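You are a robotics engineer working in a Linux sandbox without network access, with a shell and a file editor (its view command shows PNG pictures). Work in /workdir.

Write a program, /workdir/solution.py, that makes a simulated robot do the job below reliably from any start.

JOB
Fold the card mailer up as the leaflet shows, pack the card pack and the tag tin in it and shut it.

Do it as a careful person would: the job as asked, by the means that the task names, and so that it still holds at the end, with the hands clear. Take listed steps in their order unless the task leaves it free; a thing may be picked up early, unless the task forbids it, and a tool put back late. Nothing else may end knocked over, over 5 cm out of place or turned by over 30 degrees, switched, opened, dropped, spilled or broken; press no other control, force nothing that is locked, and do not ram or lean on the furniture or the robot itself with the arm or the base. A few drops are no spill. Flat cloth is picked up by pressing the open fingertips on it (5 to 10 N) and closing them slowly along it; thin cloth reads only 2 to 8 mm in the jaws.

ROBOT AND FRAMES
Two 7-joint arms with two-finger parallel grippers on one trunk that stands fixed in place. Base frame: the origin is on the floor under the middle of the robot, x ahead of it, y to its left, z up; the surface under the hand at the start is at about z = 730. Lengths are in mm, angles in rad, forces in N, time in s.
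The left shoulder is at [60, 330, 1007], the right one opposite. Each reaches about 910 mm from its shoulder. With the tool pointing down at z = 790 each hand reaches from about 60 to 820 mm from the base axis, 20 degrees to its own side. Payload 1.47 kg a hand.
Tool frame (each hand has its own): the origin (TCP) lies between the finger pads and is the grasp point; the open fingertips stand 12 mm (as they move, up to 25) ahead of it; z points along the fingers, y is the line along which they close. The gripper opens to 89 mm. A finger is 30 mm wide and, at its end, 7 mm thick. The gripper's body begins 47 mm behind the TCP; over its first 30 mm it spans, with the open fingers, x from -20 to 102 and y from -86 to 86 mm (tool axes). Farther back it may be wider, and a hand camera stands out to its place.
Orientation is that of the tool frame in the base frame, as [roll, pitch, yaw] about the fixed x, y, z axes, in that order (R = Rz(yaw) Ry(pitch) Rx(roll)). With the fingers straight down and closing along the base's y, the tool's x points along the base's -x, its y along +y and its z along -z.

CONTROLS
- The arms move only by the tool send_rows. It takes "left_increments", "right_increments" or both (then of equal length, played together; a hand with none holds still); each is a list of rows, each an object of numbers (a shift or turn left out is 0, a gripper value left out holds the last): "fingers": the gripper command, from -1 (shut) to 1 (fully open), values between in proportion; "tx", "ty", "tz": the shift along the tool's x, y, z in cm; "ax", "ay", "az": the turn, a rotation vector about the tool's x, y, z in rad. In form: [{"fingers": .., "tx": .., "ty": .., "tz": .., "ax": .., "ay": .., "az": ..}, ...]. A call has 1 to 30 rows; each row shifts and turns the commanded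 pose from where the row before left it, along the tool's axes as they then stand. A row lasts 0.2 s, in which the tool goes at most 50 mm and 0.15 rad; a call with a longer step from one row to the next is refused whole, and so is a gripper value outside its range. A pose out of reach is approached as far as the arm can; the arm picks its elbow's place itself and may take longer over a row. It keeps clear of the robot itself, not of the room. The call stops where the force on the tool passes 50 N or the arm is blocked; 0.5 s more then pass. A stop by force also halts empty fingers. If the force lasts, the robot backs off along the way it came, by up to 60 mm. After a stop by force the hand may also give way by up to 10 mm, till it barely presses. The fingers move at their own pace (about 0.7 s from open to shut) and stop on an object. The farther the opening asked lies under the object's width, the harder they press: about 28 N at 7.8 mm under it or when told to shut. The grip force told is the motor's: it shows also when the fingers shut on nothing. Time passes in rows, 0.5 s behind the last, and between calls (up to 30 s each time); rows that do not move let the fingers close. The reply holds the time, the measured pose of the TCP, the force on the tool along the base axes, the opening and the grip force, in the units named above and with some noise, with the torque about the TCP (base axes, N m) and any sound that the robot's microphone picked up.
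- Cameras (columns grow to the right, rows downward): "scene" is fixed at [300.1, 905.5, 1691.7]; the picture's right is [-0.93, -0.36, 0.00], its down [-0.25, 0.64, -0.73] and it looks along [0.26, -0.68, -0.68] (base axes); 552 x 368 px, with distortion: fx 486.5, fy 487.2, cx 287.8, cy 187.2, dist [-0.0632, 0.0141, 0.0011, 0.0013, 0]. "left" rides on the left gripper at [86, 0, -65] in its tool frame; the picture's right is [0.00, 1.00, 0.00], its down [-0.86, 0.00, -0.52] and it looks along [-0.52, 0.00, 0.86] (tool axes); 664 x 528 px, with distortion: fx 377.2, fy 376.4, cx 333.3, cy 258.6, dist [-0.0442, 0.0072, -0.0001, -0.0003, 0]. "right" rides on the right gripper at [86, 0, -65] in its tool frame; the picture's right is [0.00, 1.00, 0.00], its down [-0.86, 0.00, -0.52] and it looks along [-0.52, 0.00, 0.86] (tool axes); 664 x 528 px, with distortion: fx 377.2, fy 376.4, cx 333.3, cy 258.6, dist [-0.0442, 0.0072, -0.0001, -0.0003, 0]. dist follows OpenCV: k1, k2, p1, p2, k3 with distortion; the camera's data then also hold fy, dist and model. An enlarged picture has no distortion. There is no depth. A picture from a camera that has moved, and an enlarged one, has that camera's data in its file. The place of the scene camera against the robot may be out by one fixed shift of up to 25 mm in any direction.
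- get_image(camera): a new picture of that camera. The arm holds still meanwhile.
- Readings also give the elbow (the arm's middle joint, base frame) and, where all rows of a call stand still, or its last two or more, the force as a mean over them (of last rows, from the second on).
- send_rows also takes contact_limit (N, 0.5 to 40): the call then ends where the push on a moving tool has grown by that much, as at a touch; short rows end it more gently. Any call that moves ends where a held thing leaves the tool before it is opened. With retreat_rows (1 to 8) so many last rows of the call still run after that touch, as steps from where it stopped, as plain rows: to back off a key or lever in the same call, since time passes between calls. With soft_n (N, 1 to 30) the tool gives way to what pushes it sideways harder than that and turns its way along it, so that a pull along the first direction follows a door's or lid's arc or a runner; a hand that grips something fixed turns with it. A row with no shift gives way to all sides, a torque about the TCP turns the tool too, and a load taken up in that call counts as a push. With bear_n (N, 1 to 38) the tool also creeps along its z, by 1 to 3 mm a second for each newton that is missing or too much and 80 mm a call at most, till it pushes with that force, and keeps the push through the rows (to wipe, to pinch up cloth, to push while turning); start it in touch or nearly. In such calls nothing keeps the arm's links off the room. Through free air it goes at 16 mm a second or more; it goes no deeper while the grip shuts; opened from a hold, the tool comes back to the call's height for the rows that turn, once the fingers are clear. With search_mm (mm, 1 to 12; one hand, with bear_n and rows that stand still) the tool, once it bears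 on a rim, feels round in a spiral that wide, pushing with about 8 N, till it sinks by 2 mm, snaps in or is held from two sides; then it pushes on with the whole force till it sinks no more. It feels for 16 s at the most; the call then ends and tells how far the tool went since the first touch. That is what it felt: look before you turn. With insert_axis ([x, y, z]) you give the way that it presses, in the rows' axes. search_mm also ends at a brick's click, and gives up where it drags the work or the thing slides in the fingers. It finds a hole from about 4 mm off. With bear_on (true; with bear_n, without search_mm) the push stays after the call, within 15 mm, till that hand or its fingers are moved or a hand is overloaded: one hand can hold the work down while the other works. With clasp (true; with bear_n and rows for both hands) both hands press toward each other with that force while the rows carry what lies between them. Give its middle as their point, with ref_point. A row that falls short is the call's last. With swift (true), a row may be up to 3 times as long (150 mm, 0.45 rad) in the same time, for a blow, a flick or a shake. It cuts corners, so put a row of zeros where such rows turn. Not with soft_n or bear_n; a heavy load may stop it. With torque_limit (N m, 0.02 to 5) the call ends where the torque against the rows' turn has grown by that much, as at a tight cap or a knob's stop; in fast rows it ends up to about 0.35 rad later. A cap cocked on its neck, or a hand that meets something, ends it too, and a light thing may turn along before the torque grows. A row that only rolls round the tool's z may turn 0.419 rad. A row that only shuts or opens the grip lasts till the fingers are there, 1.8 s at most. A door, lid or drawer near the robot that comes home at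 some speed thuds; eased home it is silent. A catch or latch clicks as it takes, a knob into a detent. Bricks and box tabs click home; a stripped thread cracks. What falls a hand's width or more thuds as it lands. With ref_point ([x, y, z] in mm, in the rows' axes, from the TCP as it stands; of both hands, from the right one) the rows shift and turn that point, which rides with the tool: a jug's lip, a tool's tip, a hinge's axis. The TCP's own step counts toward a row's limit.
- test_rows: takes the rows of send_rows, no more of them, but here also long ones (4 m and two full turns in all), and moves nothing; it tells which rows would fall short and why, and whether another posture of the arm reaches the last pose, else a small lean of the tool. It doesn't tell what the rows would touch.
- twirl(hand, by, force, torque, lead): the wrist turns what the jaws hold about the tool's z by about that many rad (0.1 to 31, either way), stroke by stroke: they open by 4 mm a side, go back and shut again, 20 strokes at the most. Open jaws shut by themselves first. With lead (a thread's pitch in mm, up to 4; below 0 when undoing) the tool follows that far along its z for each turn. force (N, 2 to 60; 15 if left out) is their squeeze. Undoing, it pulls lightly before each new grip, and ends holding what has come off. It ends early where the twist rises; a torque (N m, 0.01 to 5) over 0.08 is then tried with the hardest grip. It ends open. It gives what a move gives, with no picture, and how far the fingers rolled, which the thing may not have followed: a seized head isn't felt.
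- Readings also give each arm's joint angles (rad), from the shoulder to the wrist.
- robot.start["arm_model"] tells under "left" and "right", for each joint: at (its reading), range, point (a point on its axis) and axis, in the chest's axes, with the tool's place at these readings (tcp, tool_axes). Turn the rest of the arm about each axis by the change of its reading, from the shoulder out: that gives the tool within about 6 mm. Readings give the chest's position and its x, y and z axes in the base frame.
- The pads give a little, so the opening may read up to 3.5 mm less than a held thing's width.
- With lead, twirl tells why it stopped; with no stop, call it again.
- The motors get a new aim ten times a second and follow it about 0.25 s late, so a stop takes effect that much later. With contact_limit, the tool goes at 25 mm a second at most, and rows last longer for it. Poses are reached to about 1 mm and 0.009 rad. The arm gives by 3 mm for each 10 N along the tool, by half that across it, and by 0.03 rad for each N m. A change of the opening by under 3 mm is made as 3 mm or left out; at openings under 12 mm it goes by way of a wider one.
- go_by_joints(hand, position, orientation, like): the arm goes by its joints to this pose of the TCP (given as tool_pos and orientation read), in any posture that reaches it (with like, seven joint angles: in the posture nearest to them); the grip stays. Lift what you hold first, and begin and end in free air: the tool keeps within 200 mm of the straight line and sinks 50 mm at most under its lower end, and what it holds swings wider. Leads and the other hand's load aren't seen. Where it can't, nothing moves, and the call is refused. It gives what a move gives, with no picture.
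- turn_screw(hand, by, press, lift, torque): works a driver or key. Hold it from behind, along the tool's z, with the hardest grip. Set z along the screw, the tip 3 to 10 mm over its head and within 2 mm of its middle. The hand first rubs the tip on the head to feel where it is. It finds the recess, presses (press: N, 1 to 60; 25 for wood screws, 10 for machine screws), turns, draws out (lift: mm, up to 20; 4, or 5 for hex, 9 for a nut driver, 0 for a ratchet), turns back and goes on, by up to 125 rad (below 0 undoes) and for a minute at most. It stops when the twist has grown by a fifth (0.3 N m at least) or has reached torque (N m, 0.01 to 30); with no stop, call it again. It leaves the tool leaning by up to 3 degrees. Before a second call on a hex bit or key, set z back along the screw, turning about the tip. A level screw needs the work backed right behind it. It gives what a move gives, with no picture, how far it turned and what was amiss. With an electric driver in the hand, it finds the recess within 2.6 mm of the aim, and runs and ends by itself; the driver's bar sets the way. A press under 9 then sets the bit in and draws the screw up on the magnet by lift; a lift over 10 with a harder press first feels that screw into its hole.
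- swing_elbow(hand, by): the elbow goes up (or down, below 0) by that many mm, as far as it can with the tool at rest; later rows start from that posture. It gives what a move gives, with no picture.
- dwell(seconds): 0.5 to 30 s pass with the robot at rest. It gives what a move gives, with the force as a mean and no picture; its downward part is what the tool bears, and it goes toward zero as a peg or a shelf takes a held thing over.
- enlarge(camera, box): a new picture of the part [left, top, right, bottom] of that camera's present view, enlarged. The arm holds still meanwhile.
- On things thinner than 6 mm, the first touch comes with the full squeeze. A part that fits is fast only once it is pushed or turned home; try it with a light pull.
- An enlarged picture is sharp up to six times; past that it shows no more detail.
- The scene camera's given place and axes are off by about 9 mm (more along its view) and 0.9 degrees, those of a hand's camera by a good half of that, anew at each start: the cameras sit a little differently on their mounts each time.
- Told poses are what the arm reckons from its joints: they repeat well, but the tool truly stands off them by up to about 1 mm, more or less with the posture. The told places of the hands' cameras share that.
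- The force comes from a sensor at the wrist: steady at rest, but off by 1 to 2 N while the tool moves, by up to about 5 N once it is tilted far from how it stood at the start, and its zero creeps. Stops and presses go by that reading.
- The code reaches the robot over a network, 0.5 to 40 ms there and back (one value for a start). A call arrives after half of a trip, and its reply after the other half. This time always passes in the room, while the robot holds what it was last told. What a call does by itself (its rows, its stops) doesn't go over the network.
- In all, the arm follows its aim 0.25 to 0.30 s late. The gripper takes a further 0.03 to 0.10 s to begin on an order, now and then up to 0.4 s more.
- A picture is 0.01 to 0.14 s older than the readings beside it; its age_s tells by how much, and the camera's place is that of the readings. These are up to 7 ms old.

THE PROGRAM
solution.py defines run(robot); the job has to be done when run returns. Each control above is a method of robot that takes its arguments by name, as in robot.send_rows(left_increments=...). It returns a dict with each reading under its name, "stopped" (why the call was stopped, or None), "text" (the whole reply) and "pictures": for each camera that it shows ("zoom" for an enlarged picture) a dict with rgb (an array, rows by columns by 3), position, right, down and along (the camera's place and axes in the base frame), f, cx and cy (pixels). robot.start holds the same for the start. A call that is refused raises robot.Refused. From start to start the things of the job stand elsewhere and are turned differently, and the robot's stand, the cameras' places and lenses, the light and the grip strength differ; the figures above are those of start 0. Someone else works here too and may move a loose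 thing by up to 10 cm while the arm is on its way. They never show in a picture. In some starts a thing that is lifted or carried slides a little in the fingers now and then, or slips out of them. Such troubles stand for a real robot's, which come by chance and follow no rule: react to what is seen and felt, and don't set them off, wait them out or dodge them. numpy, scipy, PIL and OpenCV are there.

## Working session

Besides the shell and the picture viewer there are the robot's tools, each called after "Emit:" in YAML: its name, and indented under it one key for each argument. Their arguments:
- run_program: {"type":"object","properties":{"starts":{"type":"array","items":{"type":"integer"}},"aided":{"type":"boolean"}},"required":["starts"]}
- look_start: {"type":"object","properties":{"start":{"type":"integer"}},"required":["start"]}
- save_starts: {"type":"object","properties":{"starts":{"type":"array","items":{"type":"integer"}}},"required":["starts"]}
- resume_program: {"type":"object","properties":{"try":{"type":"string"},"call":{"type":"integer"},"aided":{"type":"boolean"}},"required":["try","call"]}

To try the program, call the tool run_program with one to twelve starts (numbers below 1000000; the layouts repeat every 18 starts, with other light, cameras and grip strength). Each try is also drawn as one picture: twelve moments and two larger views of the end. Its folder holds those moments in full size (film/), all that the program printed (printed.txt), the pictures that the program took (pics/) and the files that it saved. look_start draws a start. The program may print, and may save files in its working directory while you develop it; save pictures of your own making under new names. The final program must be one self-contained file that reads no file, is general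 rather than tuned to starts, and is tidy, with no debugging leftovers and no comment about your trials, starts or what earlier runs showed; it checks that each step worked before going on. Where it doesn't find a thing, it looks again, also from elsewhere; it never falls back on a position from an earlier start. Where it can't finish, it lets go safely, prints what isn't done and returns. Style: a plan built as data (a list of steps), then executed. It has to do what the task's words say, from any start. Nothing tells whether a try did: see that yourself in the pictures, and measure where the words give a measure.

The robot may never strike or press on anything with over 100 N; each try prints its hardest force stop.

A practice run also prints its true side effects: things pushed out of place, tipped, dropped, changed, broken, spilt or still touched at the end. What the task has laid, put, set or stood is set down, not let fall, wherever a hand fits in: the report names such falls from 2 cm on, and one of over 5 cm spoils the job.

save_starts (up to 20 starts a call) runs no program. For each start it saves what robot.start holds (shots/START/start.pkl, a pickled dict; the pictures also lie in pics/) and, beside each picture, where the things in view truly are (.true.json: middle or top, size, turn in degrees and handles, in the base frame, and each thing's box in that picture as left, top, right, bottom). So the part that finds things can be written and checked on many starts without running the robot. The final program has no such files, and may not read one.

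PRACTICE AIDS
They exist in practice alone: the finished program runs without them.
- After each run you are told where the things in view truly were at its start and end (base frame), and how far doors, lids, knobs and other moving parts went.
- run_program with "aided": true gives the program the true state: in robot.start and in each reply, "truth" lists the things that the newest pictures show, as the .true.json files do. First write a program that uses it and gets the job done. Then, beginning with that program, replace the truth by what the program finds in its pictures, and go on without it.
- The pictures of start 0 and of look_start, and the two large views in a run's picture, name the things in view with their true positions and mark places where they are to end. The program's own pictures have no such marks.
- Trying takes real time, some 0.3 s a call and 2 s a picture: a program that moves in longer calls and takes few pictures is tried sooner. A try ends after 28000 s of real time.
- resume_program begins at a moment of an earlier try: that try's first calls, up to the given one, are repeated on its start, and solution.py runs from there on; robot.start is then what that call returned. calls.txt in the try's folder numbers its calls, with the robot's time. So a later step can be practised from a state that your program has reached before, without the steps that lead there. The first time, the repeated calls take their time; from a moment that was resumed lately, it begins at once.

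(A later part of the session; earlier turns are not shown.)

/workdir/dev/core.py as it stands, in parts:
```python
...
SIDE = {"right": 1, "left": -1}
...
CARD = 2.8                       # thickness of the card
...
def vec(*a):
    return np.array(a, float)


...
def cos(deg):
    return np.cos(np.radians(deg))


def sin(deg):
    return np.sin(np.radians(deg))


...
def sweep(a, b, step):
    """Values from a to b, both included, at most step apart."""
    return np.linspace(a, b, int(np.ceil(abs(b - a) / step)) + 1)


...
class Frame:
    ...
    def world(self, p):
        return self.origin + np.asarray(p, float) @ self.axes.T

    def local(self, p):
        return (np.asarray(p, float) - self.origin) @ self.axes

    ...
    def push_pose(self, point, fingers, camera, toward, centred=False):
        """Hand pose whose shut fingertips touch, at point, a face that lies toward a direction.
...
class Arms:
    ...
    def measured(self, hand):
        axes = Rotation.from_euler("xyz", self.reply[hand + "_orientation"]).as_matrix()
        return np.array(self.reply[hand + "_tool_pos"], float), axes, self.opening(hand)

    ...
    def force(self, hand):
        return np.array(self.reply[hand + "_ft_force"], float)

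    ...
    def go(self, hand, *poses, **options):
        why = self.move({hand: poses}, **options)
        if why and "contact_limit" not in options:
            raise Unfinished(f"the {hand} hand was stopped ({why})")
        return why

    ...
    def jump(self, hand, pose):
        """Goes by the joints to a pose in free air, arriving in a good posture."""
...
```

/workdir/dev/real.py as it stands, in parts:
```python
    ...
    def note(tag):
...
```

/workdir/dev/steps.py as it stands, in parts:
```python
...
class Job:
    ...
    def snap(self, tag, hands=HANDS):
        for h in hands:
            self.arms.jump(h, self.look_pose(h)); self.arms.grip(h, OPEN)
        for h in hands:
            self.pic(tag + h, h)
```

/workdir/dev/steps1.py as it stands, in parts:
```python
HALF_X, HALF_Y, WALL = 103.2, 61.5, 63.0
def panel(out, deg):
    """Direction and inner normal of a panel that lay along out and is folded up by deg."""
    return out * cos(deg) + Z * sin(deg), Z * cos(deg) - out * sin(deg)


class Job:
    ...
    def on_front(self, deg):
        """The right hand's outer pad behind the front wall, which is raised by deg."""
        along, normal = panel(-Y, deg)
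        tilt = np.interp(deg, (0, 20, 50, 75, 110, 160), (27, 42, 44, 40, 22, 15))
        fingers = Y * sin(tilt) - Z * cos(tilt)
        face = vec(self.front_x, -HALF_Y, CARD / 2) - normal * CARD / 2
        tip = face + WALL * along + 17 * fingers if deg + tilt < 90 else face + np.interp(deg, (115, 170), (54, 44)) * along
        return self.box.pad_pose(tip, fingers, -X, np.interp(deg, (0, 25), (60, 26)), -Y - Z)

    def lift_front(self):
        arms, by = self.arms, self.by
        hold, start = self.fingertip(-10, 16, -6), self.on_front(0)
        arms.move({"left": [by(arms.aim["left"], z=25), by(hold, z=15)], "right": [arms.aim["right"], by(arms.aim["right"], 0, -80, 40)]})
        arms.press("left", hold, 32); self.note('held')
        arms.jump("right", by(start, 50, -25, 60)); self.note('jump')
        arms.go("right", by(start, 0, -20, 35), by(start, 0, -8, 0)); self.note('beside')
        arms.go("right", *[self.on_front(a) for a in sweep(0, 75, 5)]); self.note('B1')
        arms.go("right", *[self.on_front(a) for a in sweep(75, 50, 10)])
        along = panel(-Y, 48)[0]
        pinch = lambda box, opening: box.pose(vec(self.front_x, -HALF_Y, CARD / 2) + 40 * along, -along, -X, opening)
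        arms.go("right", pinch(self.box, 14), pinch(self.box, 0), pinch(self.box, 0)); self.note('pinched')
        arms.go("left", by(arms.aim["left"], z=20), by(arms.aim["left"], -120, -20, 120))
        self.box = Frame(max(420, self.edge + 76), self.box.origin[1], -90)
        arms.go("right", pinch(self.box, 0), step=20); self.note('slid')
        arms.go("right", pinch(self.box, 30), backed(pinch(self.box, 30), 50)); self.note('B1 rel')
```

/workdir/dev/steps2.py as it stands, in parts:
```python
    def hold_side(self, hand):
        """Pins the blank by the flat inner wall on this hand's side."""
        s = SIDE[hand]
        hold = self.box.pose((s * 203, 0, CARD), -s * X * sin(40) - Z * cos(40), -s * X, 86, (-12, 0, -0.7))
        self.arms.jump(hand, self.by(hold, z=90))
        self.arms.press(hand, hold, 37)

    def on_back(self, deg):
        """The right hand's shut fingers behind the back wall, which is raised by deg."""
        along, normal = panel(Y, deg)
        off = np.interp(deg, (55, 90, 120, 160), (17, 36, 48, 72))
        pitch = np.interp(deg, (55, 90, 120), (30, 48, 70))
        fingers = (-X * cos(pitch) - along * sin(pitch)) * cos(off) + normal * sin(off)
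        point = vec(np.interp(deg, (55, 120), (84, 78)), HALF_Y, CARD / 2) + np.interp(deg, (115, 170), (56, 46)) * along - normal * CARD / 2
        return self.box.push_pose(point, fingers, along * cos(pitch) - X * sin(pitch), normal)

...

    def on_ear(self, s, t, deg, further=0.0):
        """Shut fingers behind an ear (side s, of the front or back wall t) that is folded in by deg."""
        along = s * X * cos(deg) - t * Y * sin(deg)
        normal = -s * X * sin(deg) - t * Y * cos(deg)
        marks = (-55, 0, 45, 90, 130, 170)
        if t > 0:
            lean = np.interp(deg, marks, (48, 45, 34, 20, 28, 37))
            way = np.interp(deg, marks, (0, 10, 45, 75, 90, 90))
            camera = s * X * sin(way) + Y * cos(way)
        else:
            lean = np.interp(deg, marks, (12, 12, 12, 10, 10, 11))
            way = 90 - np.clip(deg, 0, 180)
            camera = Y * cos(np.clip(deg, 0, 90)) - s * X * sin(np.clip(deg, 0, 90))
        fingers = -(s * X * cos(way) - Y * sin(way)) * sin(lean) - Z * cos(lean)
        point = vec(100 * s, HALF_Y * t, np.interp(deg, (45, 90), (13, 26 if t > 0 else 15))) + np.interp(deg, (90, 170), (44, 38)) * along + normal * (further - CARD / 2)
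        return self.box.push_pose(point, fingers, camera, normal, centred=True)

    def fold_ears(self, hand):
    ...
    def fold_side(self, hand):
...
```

```bash
cd /workdir; python3 - <<'E'
s=open('/workdir/dev/steps2.py').read()
a=s.index("    def on_back"); b=s.index("    def on_ear")
s=s[:a]+'''    def press_over(self, t, point):
        """Presses the front or back wall (t), held at point, down until its crease has set upright."""
        arms, start = self.arms, self.arms.aim["right"]
        touch = start[1].T @ (self.box.world(point) - start[0])
        for _ in range(16):
            position, axes, _ = arms.measured("right")
            _, y, z = self.box.local(position + axes @ touch)
            left = z - CARD - (HALF_Y - t * y) * np.tan(np.radians(180 - 160))
            _, sideways, down = arms.force("right") @ self.box.axes
            self.note(f'over {HALF_Y - t * y:.0f} {z:.0f} {left:.1f}')
            if left < 0.7 or down > 42:
                break
            give = np.clip(0.8 * (t * sideways - 0.3 * down) - 2.5, -3, 3)
            arms.go("right", self.by(arms.aim["right"], y=t * give, z=-min(7, left + 1.5)), step=4)
        arms.go("right", start, step=12)
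        return left < 2

    def on_back(self, deg):
        """The right hand's shut fingers behind the back wall, which is raised by deg; and the point touched."""
        along, normal = panel(Y, deg)
        off = np.interp(deg, (55, 90, 130), (17, 36, 50))
        pitch = np.interp(deg, (55, 90, 120), (30, 48, 70))
        fingers = (-X * cos(pitch) - along * sin(pitch)) * cos(off) + normal * sin(off)
        point = vec(np.interp(deg, (55, 120), (84, 76)), HALF_Y, CARD / 2) + np.interp(deg, (55, 110), (56, 67)) * along - normal * CARD / 2
        return self.box.push_pose(point, fingers, along * cos(pitch) - X * sin(pitch), normal), point

    def crease_back(self):
        arms, by = self.arms, self.by
        start, last = self.on_back(46)[0], self.on_back(75)[0]
        arms.jump("right", by(start, 125, -40, 70)); self.note('jump')
        arms.go("right", by(start, 95, 5, 10), *[self.on_back(a)[0] for a in sweep(46, 134, 8)])
        self.press_over(1, self.on_back(134)[1])
        arms.go("right", *[self.on_back(a)[0] for a in sweep(134, 75, 8)], by(last, 100, 10, 30)); self.note('A2 rel')

    def crease_front(self):
        arms, by = self.arms, self.by
        start, last = self.on_front(28)[0], self.on_front(72)[0]
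        arms.go("right", by(arms.aim["right"], 20, -150, 30))
        arms.jump("right", by(start, 40, -30, 80)); self.note('jump')
        arms.go("right", by(start, 0, -24, 20), by(start, 0, -14, 0), *[self.on_front(a)[0] for a in sweep(28, 134, 8)])
        self.press_over(-1, self.on_front(134)[1])
        arms.go("right", *[self.on_front(a)[0] for a in sweep(134, 72, 8)], by(last, 0, -20, 60)); self.note('B2 rel')

    def seat_ears(self, hand):
        """Presses both ears of one side down, which draws the front and back walls upright."""
        arms, s = self.arms, SIDE[hand]
        pose = self.box.pose((s * 103, 0, 52), -s * X * sin(10) - Z * cos(10), s * X, 36)
        arms.jump(hand, self.by(pose, s * 15, -15, 70))
        arms.go(hand, self.by(pose, z=35))
        arms.go(hand, pose, step=10); self.note('seated')
        arms.go(hand, self.by(pose, z=20), self.by(pose, s * 15, -15, 70), step=15); self.note('seat rel')

'''+s[b:]
open('/workdir/dev/steps2.py','w').write(s)
s=open('/workdir/dev/steps1.py').read()
s=s.replace("np.interp(deg, (115, 170), (54, 44)) * along","np.interp(deg, (70, 130), (50, 61)) * along").replace("(60, 26)), -Y - Z)","(60, 26)), -Y - Z), tip")
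s=s.replace("self.on_front(0)","self.on_front(0)[0]").replace("self.on_front(a) for","self.on_front(a)[0] for")
open('/workdir/dev/steps1.py','w').write(s)
E
dev/mk <<'E'
J.edge=300; J.mute=('behind','ear','jumps','under','free')
J.hold_side('left')
J.crease_back(); J.front_x = -35; J.crease_front()
A.go('left', by(A.aim['left'], z=60)); J.snap('B2'); J.note('snap')
J.tlook(); J.hold_side('left'); J.fold_ears('right')
A.go('left', by(A.aim['left'], z=60)); J.snap('E1',['left'])
J.tlook(); J.hold_side('right'); J.fold_ears('left'); J.seat_ears('left')
A.go('right', by(A.aim['right'], z=60)); J.snap('E2'); J.note('snap')
J.tlook(); J.fold_side('right'); J.snap('S1'); J.note('snap')
E
```

```text
(no output)
```

Emit:
resume_program:
  try: "021_start3"
  call: 45
  aided: true

```text
start 3: the program ran to its end; ended at 282 s after 106 calls; force stops 0; side effects: none; picture: runs/024_start3/film.png
truly, at the start (base frame, mm): card mailer middle [460.0, 53.0, 731.0], turned -94.0 degrees; card pack middle [536.0, 424.0, 739.0], turned -73.0 degrees; card mailer inside top [464.0, 53.0, 733.0], turned -94.0 degrees; tag tin middle [560.0, -211.0, 739.0], turned -87.0 degrees; card mailer left front ear middle [378.0, 187.0, 731.0], turned to -0.0 degrees (shut 90.0, open 0.0); card mailer left wall top middle [473.0, 222.0, 731.0], turned to 0.0 degrees (shut 90.0, open 0.0); card mailer left outer wall middle [470.0, 187.0, 731.0], turned to 0.0 degrees (shut 90.0, open 0.0); card mailer left inner wall middle [475.0, 256.0, 731.0], turned to 0.0 degrees (shut 90.0, open 0.0); card mailer right wall top middle [447.0, -117.0, 731.0], turned to 0.0 degrees (shut 90.0, open 0.0); card mailer right outer wall middle [449.0, -82.0, 731.0], turned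 to 0.0 degrees (shut 90.0, open 0.0); card mailer right back ear middle [541.0, -81.0, 731.0], turned to 0.0 degrees (shut 90.0, open 0.0); card mailer right inner wall middle [444.0, -151.0, 731.0], turned to 0.0 degrees (shut 90.0, open 0.0); card mailer right front ear middle [359.0, -67.0, 731.0], turned to -0.0 degrees (shut 90.0, open 0.0); card mailer left back ear middle [561.0, 173.0, 731.0], turned to 0.0 degrees (shut 90.0, open 0.0); card mailer front wall middle [367.0, 60.0, 731.0], turned to 0.0 degrees (shut 90.0, open 0.0); card mailer right lid wing middle [636.0, -76.0, 731.0], turned to 0.0 degrees (shut 90.0, open 0.0)
truly, at the end (base frame, mm): card mailer middle [480.0, 52.0, 731.0], turned -88.0 degrees; card pack middle [536.0, 424.0, 739.0], turned -73.0 degrees; card mailer inside top [484.0, 52.0, 733.0], turned -88.0 degrees; tag tin middle [561.0, -210.0, 739.0], turned -87.0 degrees; card mailer right inner wall middle [484.0, -71.0, 808.0], turned to 59.5 degrees (shut 90.0, open 0.0); card mailer right wall top middle [484.0, -92.0, 783.0], turned to 25.5 degrees (shut 90.0, open 0.0); card mailer right lid wing middle [577.0, -60.0, 851.0], turned to 6.3 degrees (shut 90.0, open 0.0); card mailer right front ear middle [445.0, -50.0, 765.0], turned to 88.9 degrees (shut 90.0, open 0.0); card mailer left front ear middle [439.0, 151.0, 765.0], turned to 88.9 degrees (shut 90.0, open 0.0); card mailer tuck flap middle [600.0, 56.0, 934.0], turned to -0.0 degrees (shut 90.0, open 0.0); card mailer left lid wing middle [572.0, 170.0, 851.0], turned to 0.0 degrees (shut 90.0, open 0.0); card mailer front wall middle [415.0, 50.0, 763.0], turned to 83.6 degrees (shut 90.0, open 0.0); card mailer right outer wall middle [484.0, -72.0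, 756.0], turned to 50.3 degrees (shut 90.0, open 0.0); card mailer lid middle [575.0, 55.0, 850.0], turned to -0.6 degrees (shut 90.0, open 0.0); card mailer right back ear middle [526.0, -48.0, 768.0], turned to 86.8 degrees (shut 90.0, open 0.0); card mailer left back ear middle [520.0, 154.0, 768.0], turned to 88.2 degrees (shut 90.0, open 0.0)
truly, parts that move: card mailer left front ear turns from 90 (shut) to 0 (open) degrees: -0 at the start, -17.7 to 172 on the way, 88.9 at the end; card mailer left wall top turns from 90 (shut) to 0 (open) degrees: 0 at the start, -0.8 to 0.6 on the way, 0.6 at the end; card mailer left outer wall turns from 90 (shut) to 0 (open) degrees: 0 at the start, -0.2 to 4.6 on the way, 0.4 at the end; card mailer left inner wall turns from 90 (shut) to 0 (open) degrees: 0 at the start, 0 to 0.9 on the way, 0.7 at the end; card mailer right wall top turns from 90 (shut) to 0 (open) degrees: 0 at the start, -0.7 to 49.6 on the way, 25.5 at the end; card mailer right outer wall turns from 90 (shut) to 0 (open) degrees: 0 at the start, 0 to 90.7 on the way, 50.3 at the end; card mailer right back ear turns from 90 (shut) to 0 (open) degrees: 0 at the start, -44.9 to 169.8 on the way, 86.8 at the end; card mailer right inner wall turns from 90 (shut) to 0 (open) degrees: 0 at the start, -0.1 to 107 on the way, 59.5 at the end
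6 over 45 51 32.1 d=-0,-2,0 bw=131 fw=33 rlw=6 l2,-6,35 
7 over 46 45 25.1 d=-0,-2,0 bw=136 lbe=-2 l2,-6,35 r1,2,4 
8 over 46 41 21.3 d=-0,-2,0 bw=138 lbe=-4 rbe=-4 l2,-6,34 r1,2,8 
9 over 46 37 17.5 d=-0,-2,0 bw=141 lbe=-8 rbe=-8 l2,-6,34 r1,4,12 
10 over 46 34 14.3 d=-0,-2,0 bw=144 lbe=-14 rbe=-14 l2,-6,34 r2,3,18 
11 over 47 31 11.6 d=-0,-2,0 bw=146 lbe=-20 rbe=-20 l2,-6,34 r3,4,25 
12 over 47 29 9.3 d=-0,-2,0 bw=149 lbe=-27 rbe=-27 l2,-5,34 r3,4,32 
13 over 47 27 7.3 d=-0,-2,0 bw=151 lbe=-34 rbe=-34 l2,-6,34 r4,4,39 
14 over 48 25 4.3 d=-0,-2,0 bw=154 lbe=-45 rbe=-45 l2,-5,34 r5,3,46 
16 A2 rel d=-0,-4,-1 bw=131 lbe=-24 rbe=-24 l2,-6,35 
19 over 41 47 29.1 d=-1,5,1 bw=87 fw=129 l2,-3,33 r0,-4,1 
20 over 43 43 24.5 d=-1,5,1 fw=134 l2,-3,33 r0,-1,4 
21 over 43 37 18.9 d=-1,5,1 fw=138 lfe=-3 rfe=-3 l2,-3,33 r2,-5,8 
22 over 41 30 12.7 d=-1,5,1 fw=141 lfe=-8 rfe=-8 l2,-3,33 r4,-8,9 
23 over 40 22 4.6 d=-2,8,2 fw=143 lfe=-14 rfe=-14 l2,-3,33 r2,-7,6 
24 over 39 18 1.1 d=-2,8,2 lfe=-16 rfe=-16 l2,-3,33 r2,-6,8 
25 over 40 16 -0.9 d=-2,8,2 fw=145 lfe=-18 rfe=-18 l2,-3,32 r4,-6,11 
STOP stopped in row 4 (right hand): the held thing left the tool; the commanded pose is now the measured one
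28 B2 rel d=-2,9,2 fw=83 lfe=-5 rfe=-5 l-1,0,6 
35 snap d=-2,9,2   
44 ear rel d=0,0,0 bw=77 rbe=87 l2,-5,32 
49 ear rel d=0,1,0 fw=67 rfe=89 l1,-6,32 
STOP stopped in row 2 (left hand): the held thing left the tool; the commanded pose is now the measured one
63 ear rel d=0,1,0 bw=71 lbe=89 r1,-8,31 
68 ear rel d=0,3,0 fw=65 lfe=89 r1,-6,30 
71 seated d=0,3,0 fw=77 l0,-0,7 r0,-6,30 
72 seat rel d=0,3,0  r0,-6,30 
STOP stopped in row 2 (right hand): the held thing left the tool; the commanded pose is now the measured one
80 snap d=0,3,0   
86 pinched d=-1,-1,0 fw=90  
87 tilted d=-2,-1,0 t9 fw=84 low=5  
89 down d=-1,0,0 fw=90 low=1 riw=4 row=10 rwt=5 l0,-0,5 
90 up d=-1,0,0 rbe=88 row=87 l-0,-0,5 
91 half d=-2,1,0 rbe=98 riw=43 row=90 rwt=50 l-1,0,4 r0,-1,4 
92 160 d=-2,1,0 rbe=92 rfe=101 riw=103 rwt=22 l-1,2,4 r0,0,45 
93 180 d=-2,1,0 rbe=89 rfe=90 riw=106 l-0,2,5 r-6,6,46 
94 squeezed d=-2,1,0 bw=73 l-0,1,5 r-6,6,46 
STOP stopped in row 2 (right hand): the held thing left the tool; the commanded pose is now the measured one
97 out d=-0,-1,0 rbe=87 riw=69 row=58 rwt=29  
106 snap d=0,0,0 fw=84 riw=60 row=50 rwt=26
```

```bash
cd /workdir; ls runs/024_start3/film; sed -n '68,72p;134,140p' runs/024_start3/calls.txt | tr '\n' ';'; python3 - <<'E'
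import cv2,numpy as np
ims=[cv2.imread(f'runs/024_start3/{n}.png') for n in ('B2left','E2right','S1left','S1right')]
cv2.imwrite('/tmp/a.png',np.vstack([np.hstack(ims[:2]),np.hstack(ims[2:])]))
E
```

```text
00_81s.png
01_94s.png
02_107s.png
03_119s.png
04_133s.png
05_151s.png
06_162s.png
07_185s.png
08_208s.png
09_232s.png
10_259s.png
11_282s.png
68 121.7 s send_rows;69 123.2 s send_rows;70 124.0 s send_rows;71 125.6 s send_rows;72 126.3 s send_rows;134 256.2 s send_rows;135 259.0 s send_rows;136 262.1 s send_rows;137 264.4 s send_rows;138 266.2 s send_rows;139 266.9 s send_rows;140 267.7 s send_rows;
```

View /tmp/a.png

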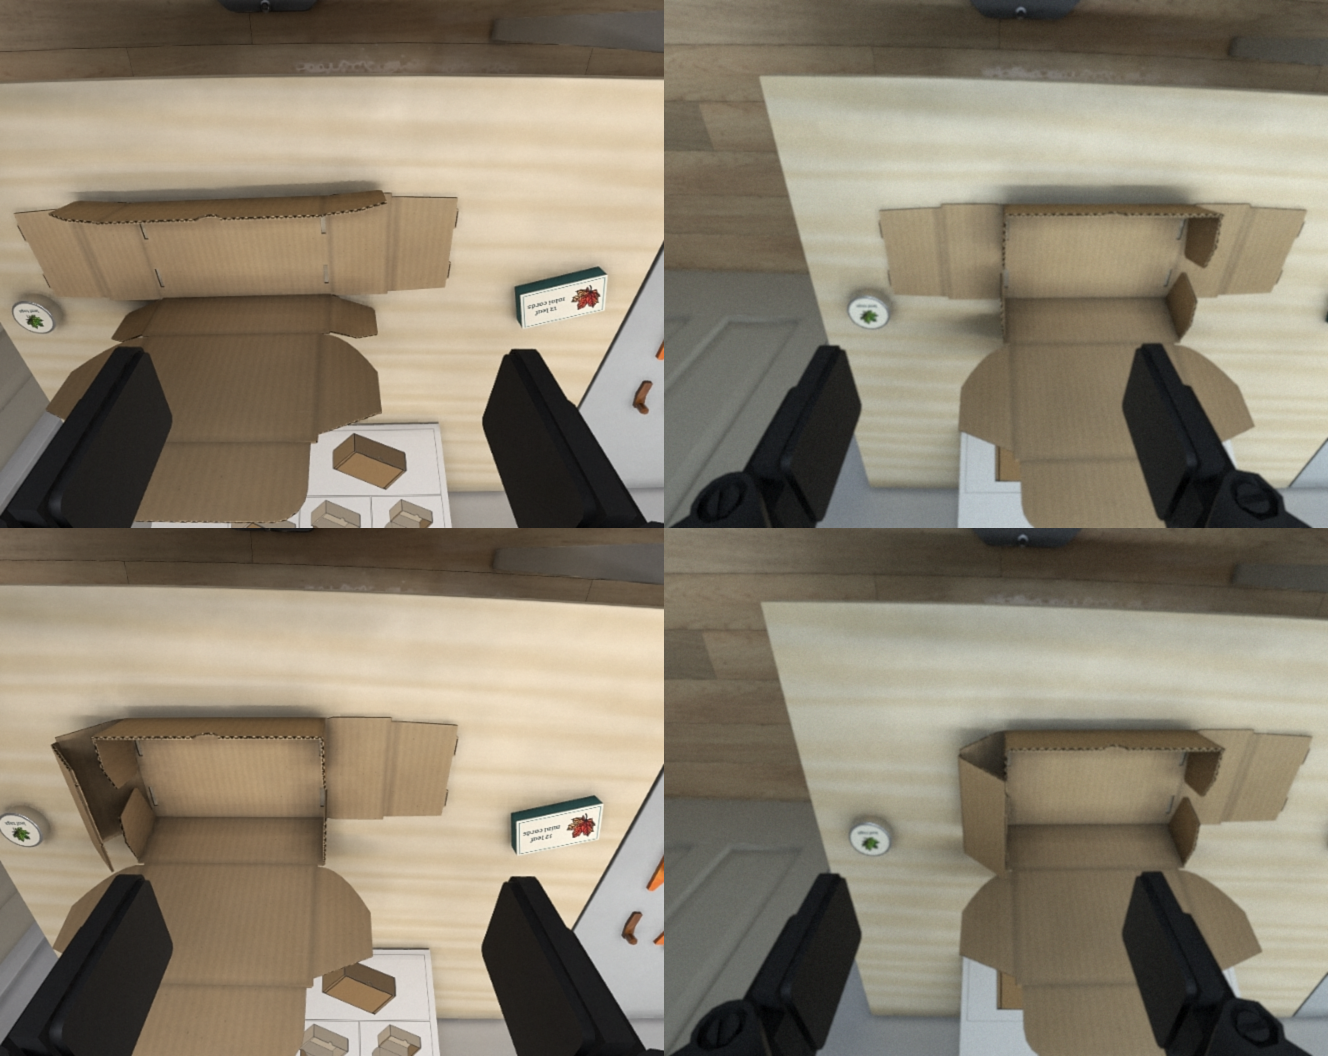

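```bash
cd /workdir; ls; ls dev runs; wc -l dev/*.py; cat dev/mk dev/r
```

```text
__pycache__
dev
pics
runs
shots
solution.py
start0
dev:
arm.py
core.py
e1.py
e10.py
e11.py
e2.py
e3.py
e4.py
e5.py
e6.py
e7.py
e8.py
e9.py
eyes.py
lib0.py
lib1.py
loc.py
mk
model.py
r
real.py
sim.py
steps.py
steps0.py
steps1.py
steps2.py
vis.py
vt.py

runs:
002_start1
003_start3
004_start3
005_start3
006_start3
007_start3
008_start3
009_start3
010_start3
011_start3
012_start3
013_start3
014_start3
015_start3
016_start3
017_start6
018_start3
019_start10
019_start12
019_start3
020_start3
021_start3
022_start3
023_start3
024_start3
     1 dev/arm.py
   245 dev/core.py
    30 dev/e1.py
    31 dev/e10.py
    27 dev/e11.py
    23 dev/e2.py
    23 dev/e3.py
    21 dev/e4.py
    22 dev/e5.py
    29 dev/e6.py
    26 dev/e7.py
    24 dev/e8.py
    24 dev/e9.py
   216 dev/eyes.py
   102 dev/lib0.py
    47 dev/lib1.py
    20 dev/loc.py
    38 dev/model.py
    36 dev/real.py
   181 dev/sim.py
   294 dev/steps.py
    69 dev/steps0.py
    70 dev/steps1.py
   155 dev/steps2.py
    12 dev/vis.py
    14 dev/vt.py
  1780 total
#!/bin/bash
cd /workdir/dev; cat steps1.py steps2.py steps0.py $(ls steps3.py 2>/dev/null) > steps.py
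{ cat core.py eyes.py steps.py arm.py real.py; echo; echo 'def run(robot):'; echo '    J = dev_job(robot); A = J.arms; by = J.by'; echo '    try:'; sed 's/^/        /'; echo '    except Unfinished as x: print("UNFINISHED", x); J.note("x")'; } > ../solution.py; python3 -m py_compile ../solution.py
#!/bin/bash
PYTHONPATH=/workdir/dev:$PYTHONPATH PYTHONDONTWRITEBYTECODE=1 python3 "$@"
```

```bash
cd /workdir; cat dev/core.py
```

```text
from types import SimpleNamespace

import cv2
import numpy as np
from scipy.optimize import least_squares
from scipy.spatial.transform import Rotation

HANDS = ("left", "right")
SIDE = {"right": 1, "left": -1}
TABLE_Z = 730.0
OPEN = 88.9                      # widest opening of the jaws
CARD = 2.8                       # thickness of the card
X, Y, Z = np.eye(3)


class Unfinished(Exception):
    """The job cannot go on; the text says what is not done."""


def vec(*a):
    return np.array(a, float)


def unit(v):
    v = np.asarray(v, float)
    return v / np.linalg.norm(v)


def cos(deg):
    return np.cos(np.radians(deg))


def sin(deg):
    return np.sin(np.radians(deg))


def turn(axis, deg):
    return Rotation.from_rotvec(unit(axis) * np.radians(deg)).as_matrix()


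def wrap(deg):
    return (deg + 180.0) % 360.0 - 180.0


def sweep(a, b, step):
    """Values from a to b, both included, at most step apart."""
    return np.linspace(a, b, int(np.ceil(abs(b - a) / step)) + 1)


def tool_axes(fingers, camera):
    """Orientation with the fingers along one direction and the camera toward another."""
    z = unit(fingers)
    x = unit(np.asarray(camera, float) - z * (z @ camera))
    return np.column_stack([x, np.cross(z, x), z])


def tip_ahead(opening):
    """How far the fingertips stand ahead of the TCP at this opening."""
    return np.sqrt(55.0 ** 2 - (opening / 2 - 9.0) ** 2) - 29.9


class Frame:
    """A place on the table. For the mailer: x to its right, y toward its lid."""

    def __init__(self, x, y, yaw):
        self.origin, self.yaw, self.axes = vec(x, y, TABLE_Z), yaw, turn(Z, yaw)

    def world(self, p):
        return self.origin + np.asarray(p, float) @ self.axes.T

    def local(self, p):
        return (np.asarray(p, float) - self.origin) @ self.axes

    def pose(self, point, fingers, camera, opening=0.0, offset=(0, 0, 0)):
        """Hand pose that puts the fingertips' middle, moved by offset (tool axes), at point."""
        axes = self.axes @ tool_axes(fingers, camera)
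        return self.world(point) - axes @ (vec(*offset) + Z * tip_ahead(opening)), axes, opening

    def pad_pose(self, point, fingers, camera, opening, side, depth=0.0):
        """Hand pose that puts the pad lying toward side at point, depth behind its tip."""
        sign = np.sign(tool_axes(fingers, camera)[:, 1] @ side)
        return self.pose(point, fingers, camera, opening, (0, sign * (opening / 2 + 0.5), -depth))

    def push_pose(self, point, fingers, camera, toward, centred=False):
        """Hand pose whose shut fingertips touch, at point, a face that lies toward a direction.

        With centred it is their middle, not the touching corner, that stands over the point."""
        n = unit(toward) @ tool_axes(fingers, camera)
        corner = vec(12 * np.clip(n[0] * 8, -1, 1), 4.5 * np.clip(n[1] * 8, -1, 1), -3) + 3 * n
        return self.pose(point, fingers, camera, 0.0, n * (corner @ n) if centred else corner)


def shifted(pose, by):
    return (pose[0] + by,) + tuple(pose[1:])


def backed(pose, mm):
    """The same pose, drawn back along the fingers."""
    return shifted(pose, -mm * pose[1][:, 2])


class Kinematics:
    """One arm's joint model, to choose a posture that stays far from its limits."""

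    def __init__(self, model, chest):
        self.at, self.range = np.array(model["at"]), np.array(model["range"])
        self.points = np.array(model["point"]) + chest
        self.axes = np.array([unit(a) for a in model["axis"]])
        self.tcp = np.array(model["tcp"]) + chest
        self.tool = Rotation.from_matrix(np.array(model["tool_axes"]).T).as_matrix()

    def forward(self, q):
        rot, shift, points, axes = np.eye(3), np.zeros(3), [], []
        turns = Rotation.from_rotvec(self.axes * (q - self.at)[:, None]).as_matrix()
        for point, axis, joint in zip(self.points, self.axes, turns):
            points.append(rot @ point + shift)
            axes.append(rot @ axis)
            shift, rot = shift + rot @ (point - joint @ point), rot @ joint
        return rot @ self.tcp + shift, rot @ self.tool, np.array(points), np.array(axes)

    def solve(self, position, axes, q):
        for _ in range(60):
            p, rot, points, joint_axes = self.forward(q)
            miss = np.r_[(position - p) / 300, Rotation.from_matrix(axes @ rot.T).as_rotvec()]
            if np.linalg.norm(miss) < 5e-4:
                return (q + np.pi) % (2 * np.pi) - np.pi
            jac = np.vstack([np.cross(joint_axes, p - points).T / 300, joint_axes.T])
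            step = jac.T @ np.linalg.solve(jac @ jac.T + 1e-3 * np.eye(6), miss)
            q = q + step * min(1.0, 0.3 / np.abs(step).max())
        return None

    def posture(self, position, axes):
        """Joint angles for a pose with the elbow up, or None."""
        def cost(q):
            room = np.minimum(q - self.range[:, 0], self.range[:, 1] - q).min()
            return q[2] ** 2 + 0.3 * q[4] ** 2 + 20 * max(0.0, 0.35 - room)
        seeds = [vec(a, 0, 0, 1.8, 0, 1.3, b) for a in (-0.3, 0.3, 0.9) for b in (-2, 0, 2)]
        found = [q for q in (self.solve(position, axes, q) for q in seeds) if q is not None]
        return min(found, key=cost, default=None)


class Arms:
    """Moves the hands through poses (position, axes, opening) given in the base frame."""

    def __init__(self, robot):
        self.robot, self.reply = robot, robot.start
        chest = np.array(robot.start["chest position"])
        self.model = {h: Kinematics(robot.start["arm_model"][h], chest) for h in HANDS}
        self.aim = {h: self.measured(h) for h in HANDS}

    def call(self, control, **arguments):
        reply = getattr(self.robot, control)(**arguments)
        if "left_tool_pos" in reply:
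            self.reply = reply
        return reply

    def measured(self, hand):
        axes = Rotation.from_euler("xyz", self.reply[hand + "_orientation"]).as_matrix()
        return np.array(self.reply[hand + "_tool_pos"], float), axes, self.opening(hand)

    def opening(self, hand):
        return self.reply[hand + "_opening"]

    def force(self, hand):
        return np.array(self.reply[hand + "_ft_force"], float)

    def resync(self, hand):
        self.aim[hand] = self.measured(hand)[:2] + (self.aim[hand][2],)

    def _split(self, ways, step, angle):
        """Cuts the hands' ways into an equal number of short steps."""
        now, steps = {h: self.aim[h] for h in ways}, {h: [] for h in ways}
        for k in range(max(len(way) for way in ways.values())):
            to = {h: way[min(k, len(way) - 1)] for h, way in ways.items()}
            spin = {h: Rotation.from_matrix(now[h][1].T @ to[h][1]).as_rotvec() for h in ways}
            count = max(max(np.linalg.norm(to[h][0] - now[h][0]) / step, np.linalg.norm(spin[h]) / angle,
                            abs(to[h][2] - now[h][2]) / 22 * (np.linalg.norm(to[h][0] - now[h][0]) > 0), 1) for h in ways)
            count = int(np.ceil(count - 1e-6))
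            for h in ways:
                for t in np.arange(1, count + 1) / count:
                    steps[h].append((now[h][0] + t * (to[h][0] - now[h][0]),
                                     now[h][1] @ Rotation.from_rotvec(t * spin[h]).as_matrix(),
                                     now[h][2] + t * (to[h][2] - now[h][2])))
            now = to
        return steps

    def _rows(self, hand, steps):
        rows, last = [], self.aim[hand]
        for pose in steps:
            shift = last[1].T @ (pose[0] - last[0]) / 10
            spin = Rotation.from_matrix(last[1].T @ pose[1]).as_rotvec()
            values = [*shift, *spin, np.clip(2 * pose[2] / OPEN - 1, -1, 1)]
            rows.append(dict(zip(("tx", "ty", "tz", "ax", "ay", "az", "fingers"), map(float, values))))
            last = pose
        self.aim[hand] = last
        return rows

    def move(self, ways, step=45.0, angle=0.145, **options):
        """Plays {hand: [poses]} together. Returns why it ended early, or None."""
        steps = self._split(ways, step, angle)
        while any(steps.values()):
            rows = {h + "_increments": self._rows(h, steps[h][:30]) for h in ways}
            reply = self.call("send_rows", **rows, **options)
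            why = reply["stopped"]
            short = [h for h in ways if h + " hand out of reach" in reply["text"]]
            for hand in (ways if why else short):
                self.resync(hand)
            if why and "held thing left" in why:
                done = int(why.split("row ")[1].split()[0])
                steps = self._split({h: steps[h][done - 1:] for h in ways}, 45.0, 0.145)
            elif why or short:
                return why or "out of reach"
            else:
                steps = {h: steps[h][30:] for h in ways}
        return None

    def go(self, hand, *poses, **options):
        why = self.move({hand: poses}, **options)
        if why and "contact_limit" not in options:
            raise Unfinished(f"the {hand} hand was stopped ({why})")
        return why

    def grip(self, hand, opening):
        self.go(hand, self.aim[hand][:2] + (opening,))

    def jump(self, hand, pose):
        """Goes by the joints to a pose in free air, arriving in a good posture."""
        joints = self.model[hand].posture(pose[0], pose[1])
        if joints is None:
            raise Unfinished(f"the {hand} hand cannot reach {np.round(pose[0])}")
        angles = Rotation.from_matrix(pose[1]).as_euler("xyz")
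        reply = self.call("go_by_joints", hand=hand, position=pose[0].tolist(),
                          orientation=angles.tolist(), like=joints.tolist())
        self.resync(hand)
        if reply["stopped"]:
            raise Unfinished(f"the {hand} hand was stopped ({reply['stopped']})")

    def press(self, hand, pose, newtons):
        """Sets the fingertips down at pose and presses straight down with about this force."""
        self.go(hand, shifted(pose, 12 * Z))
        free = self.force(hand)[2]
        self.go(hand, shifted(pose, -0.2 * newtons * Z), step=6)
        missing = newtons - (self.force(hand)[2] - free)
        if abs(missing) > 0.15 * newtons:
            self.go(hand, shifted(self.aim[hand], -Z * np.clip(missing / 3.3, -6, 6)), step=4)
```

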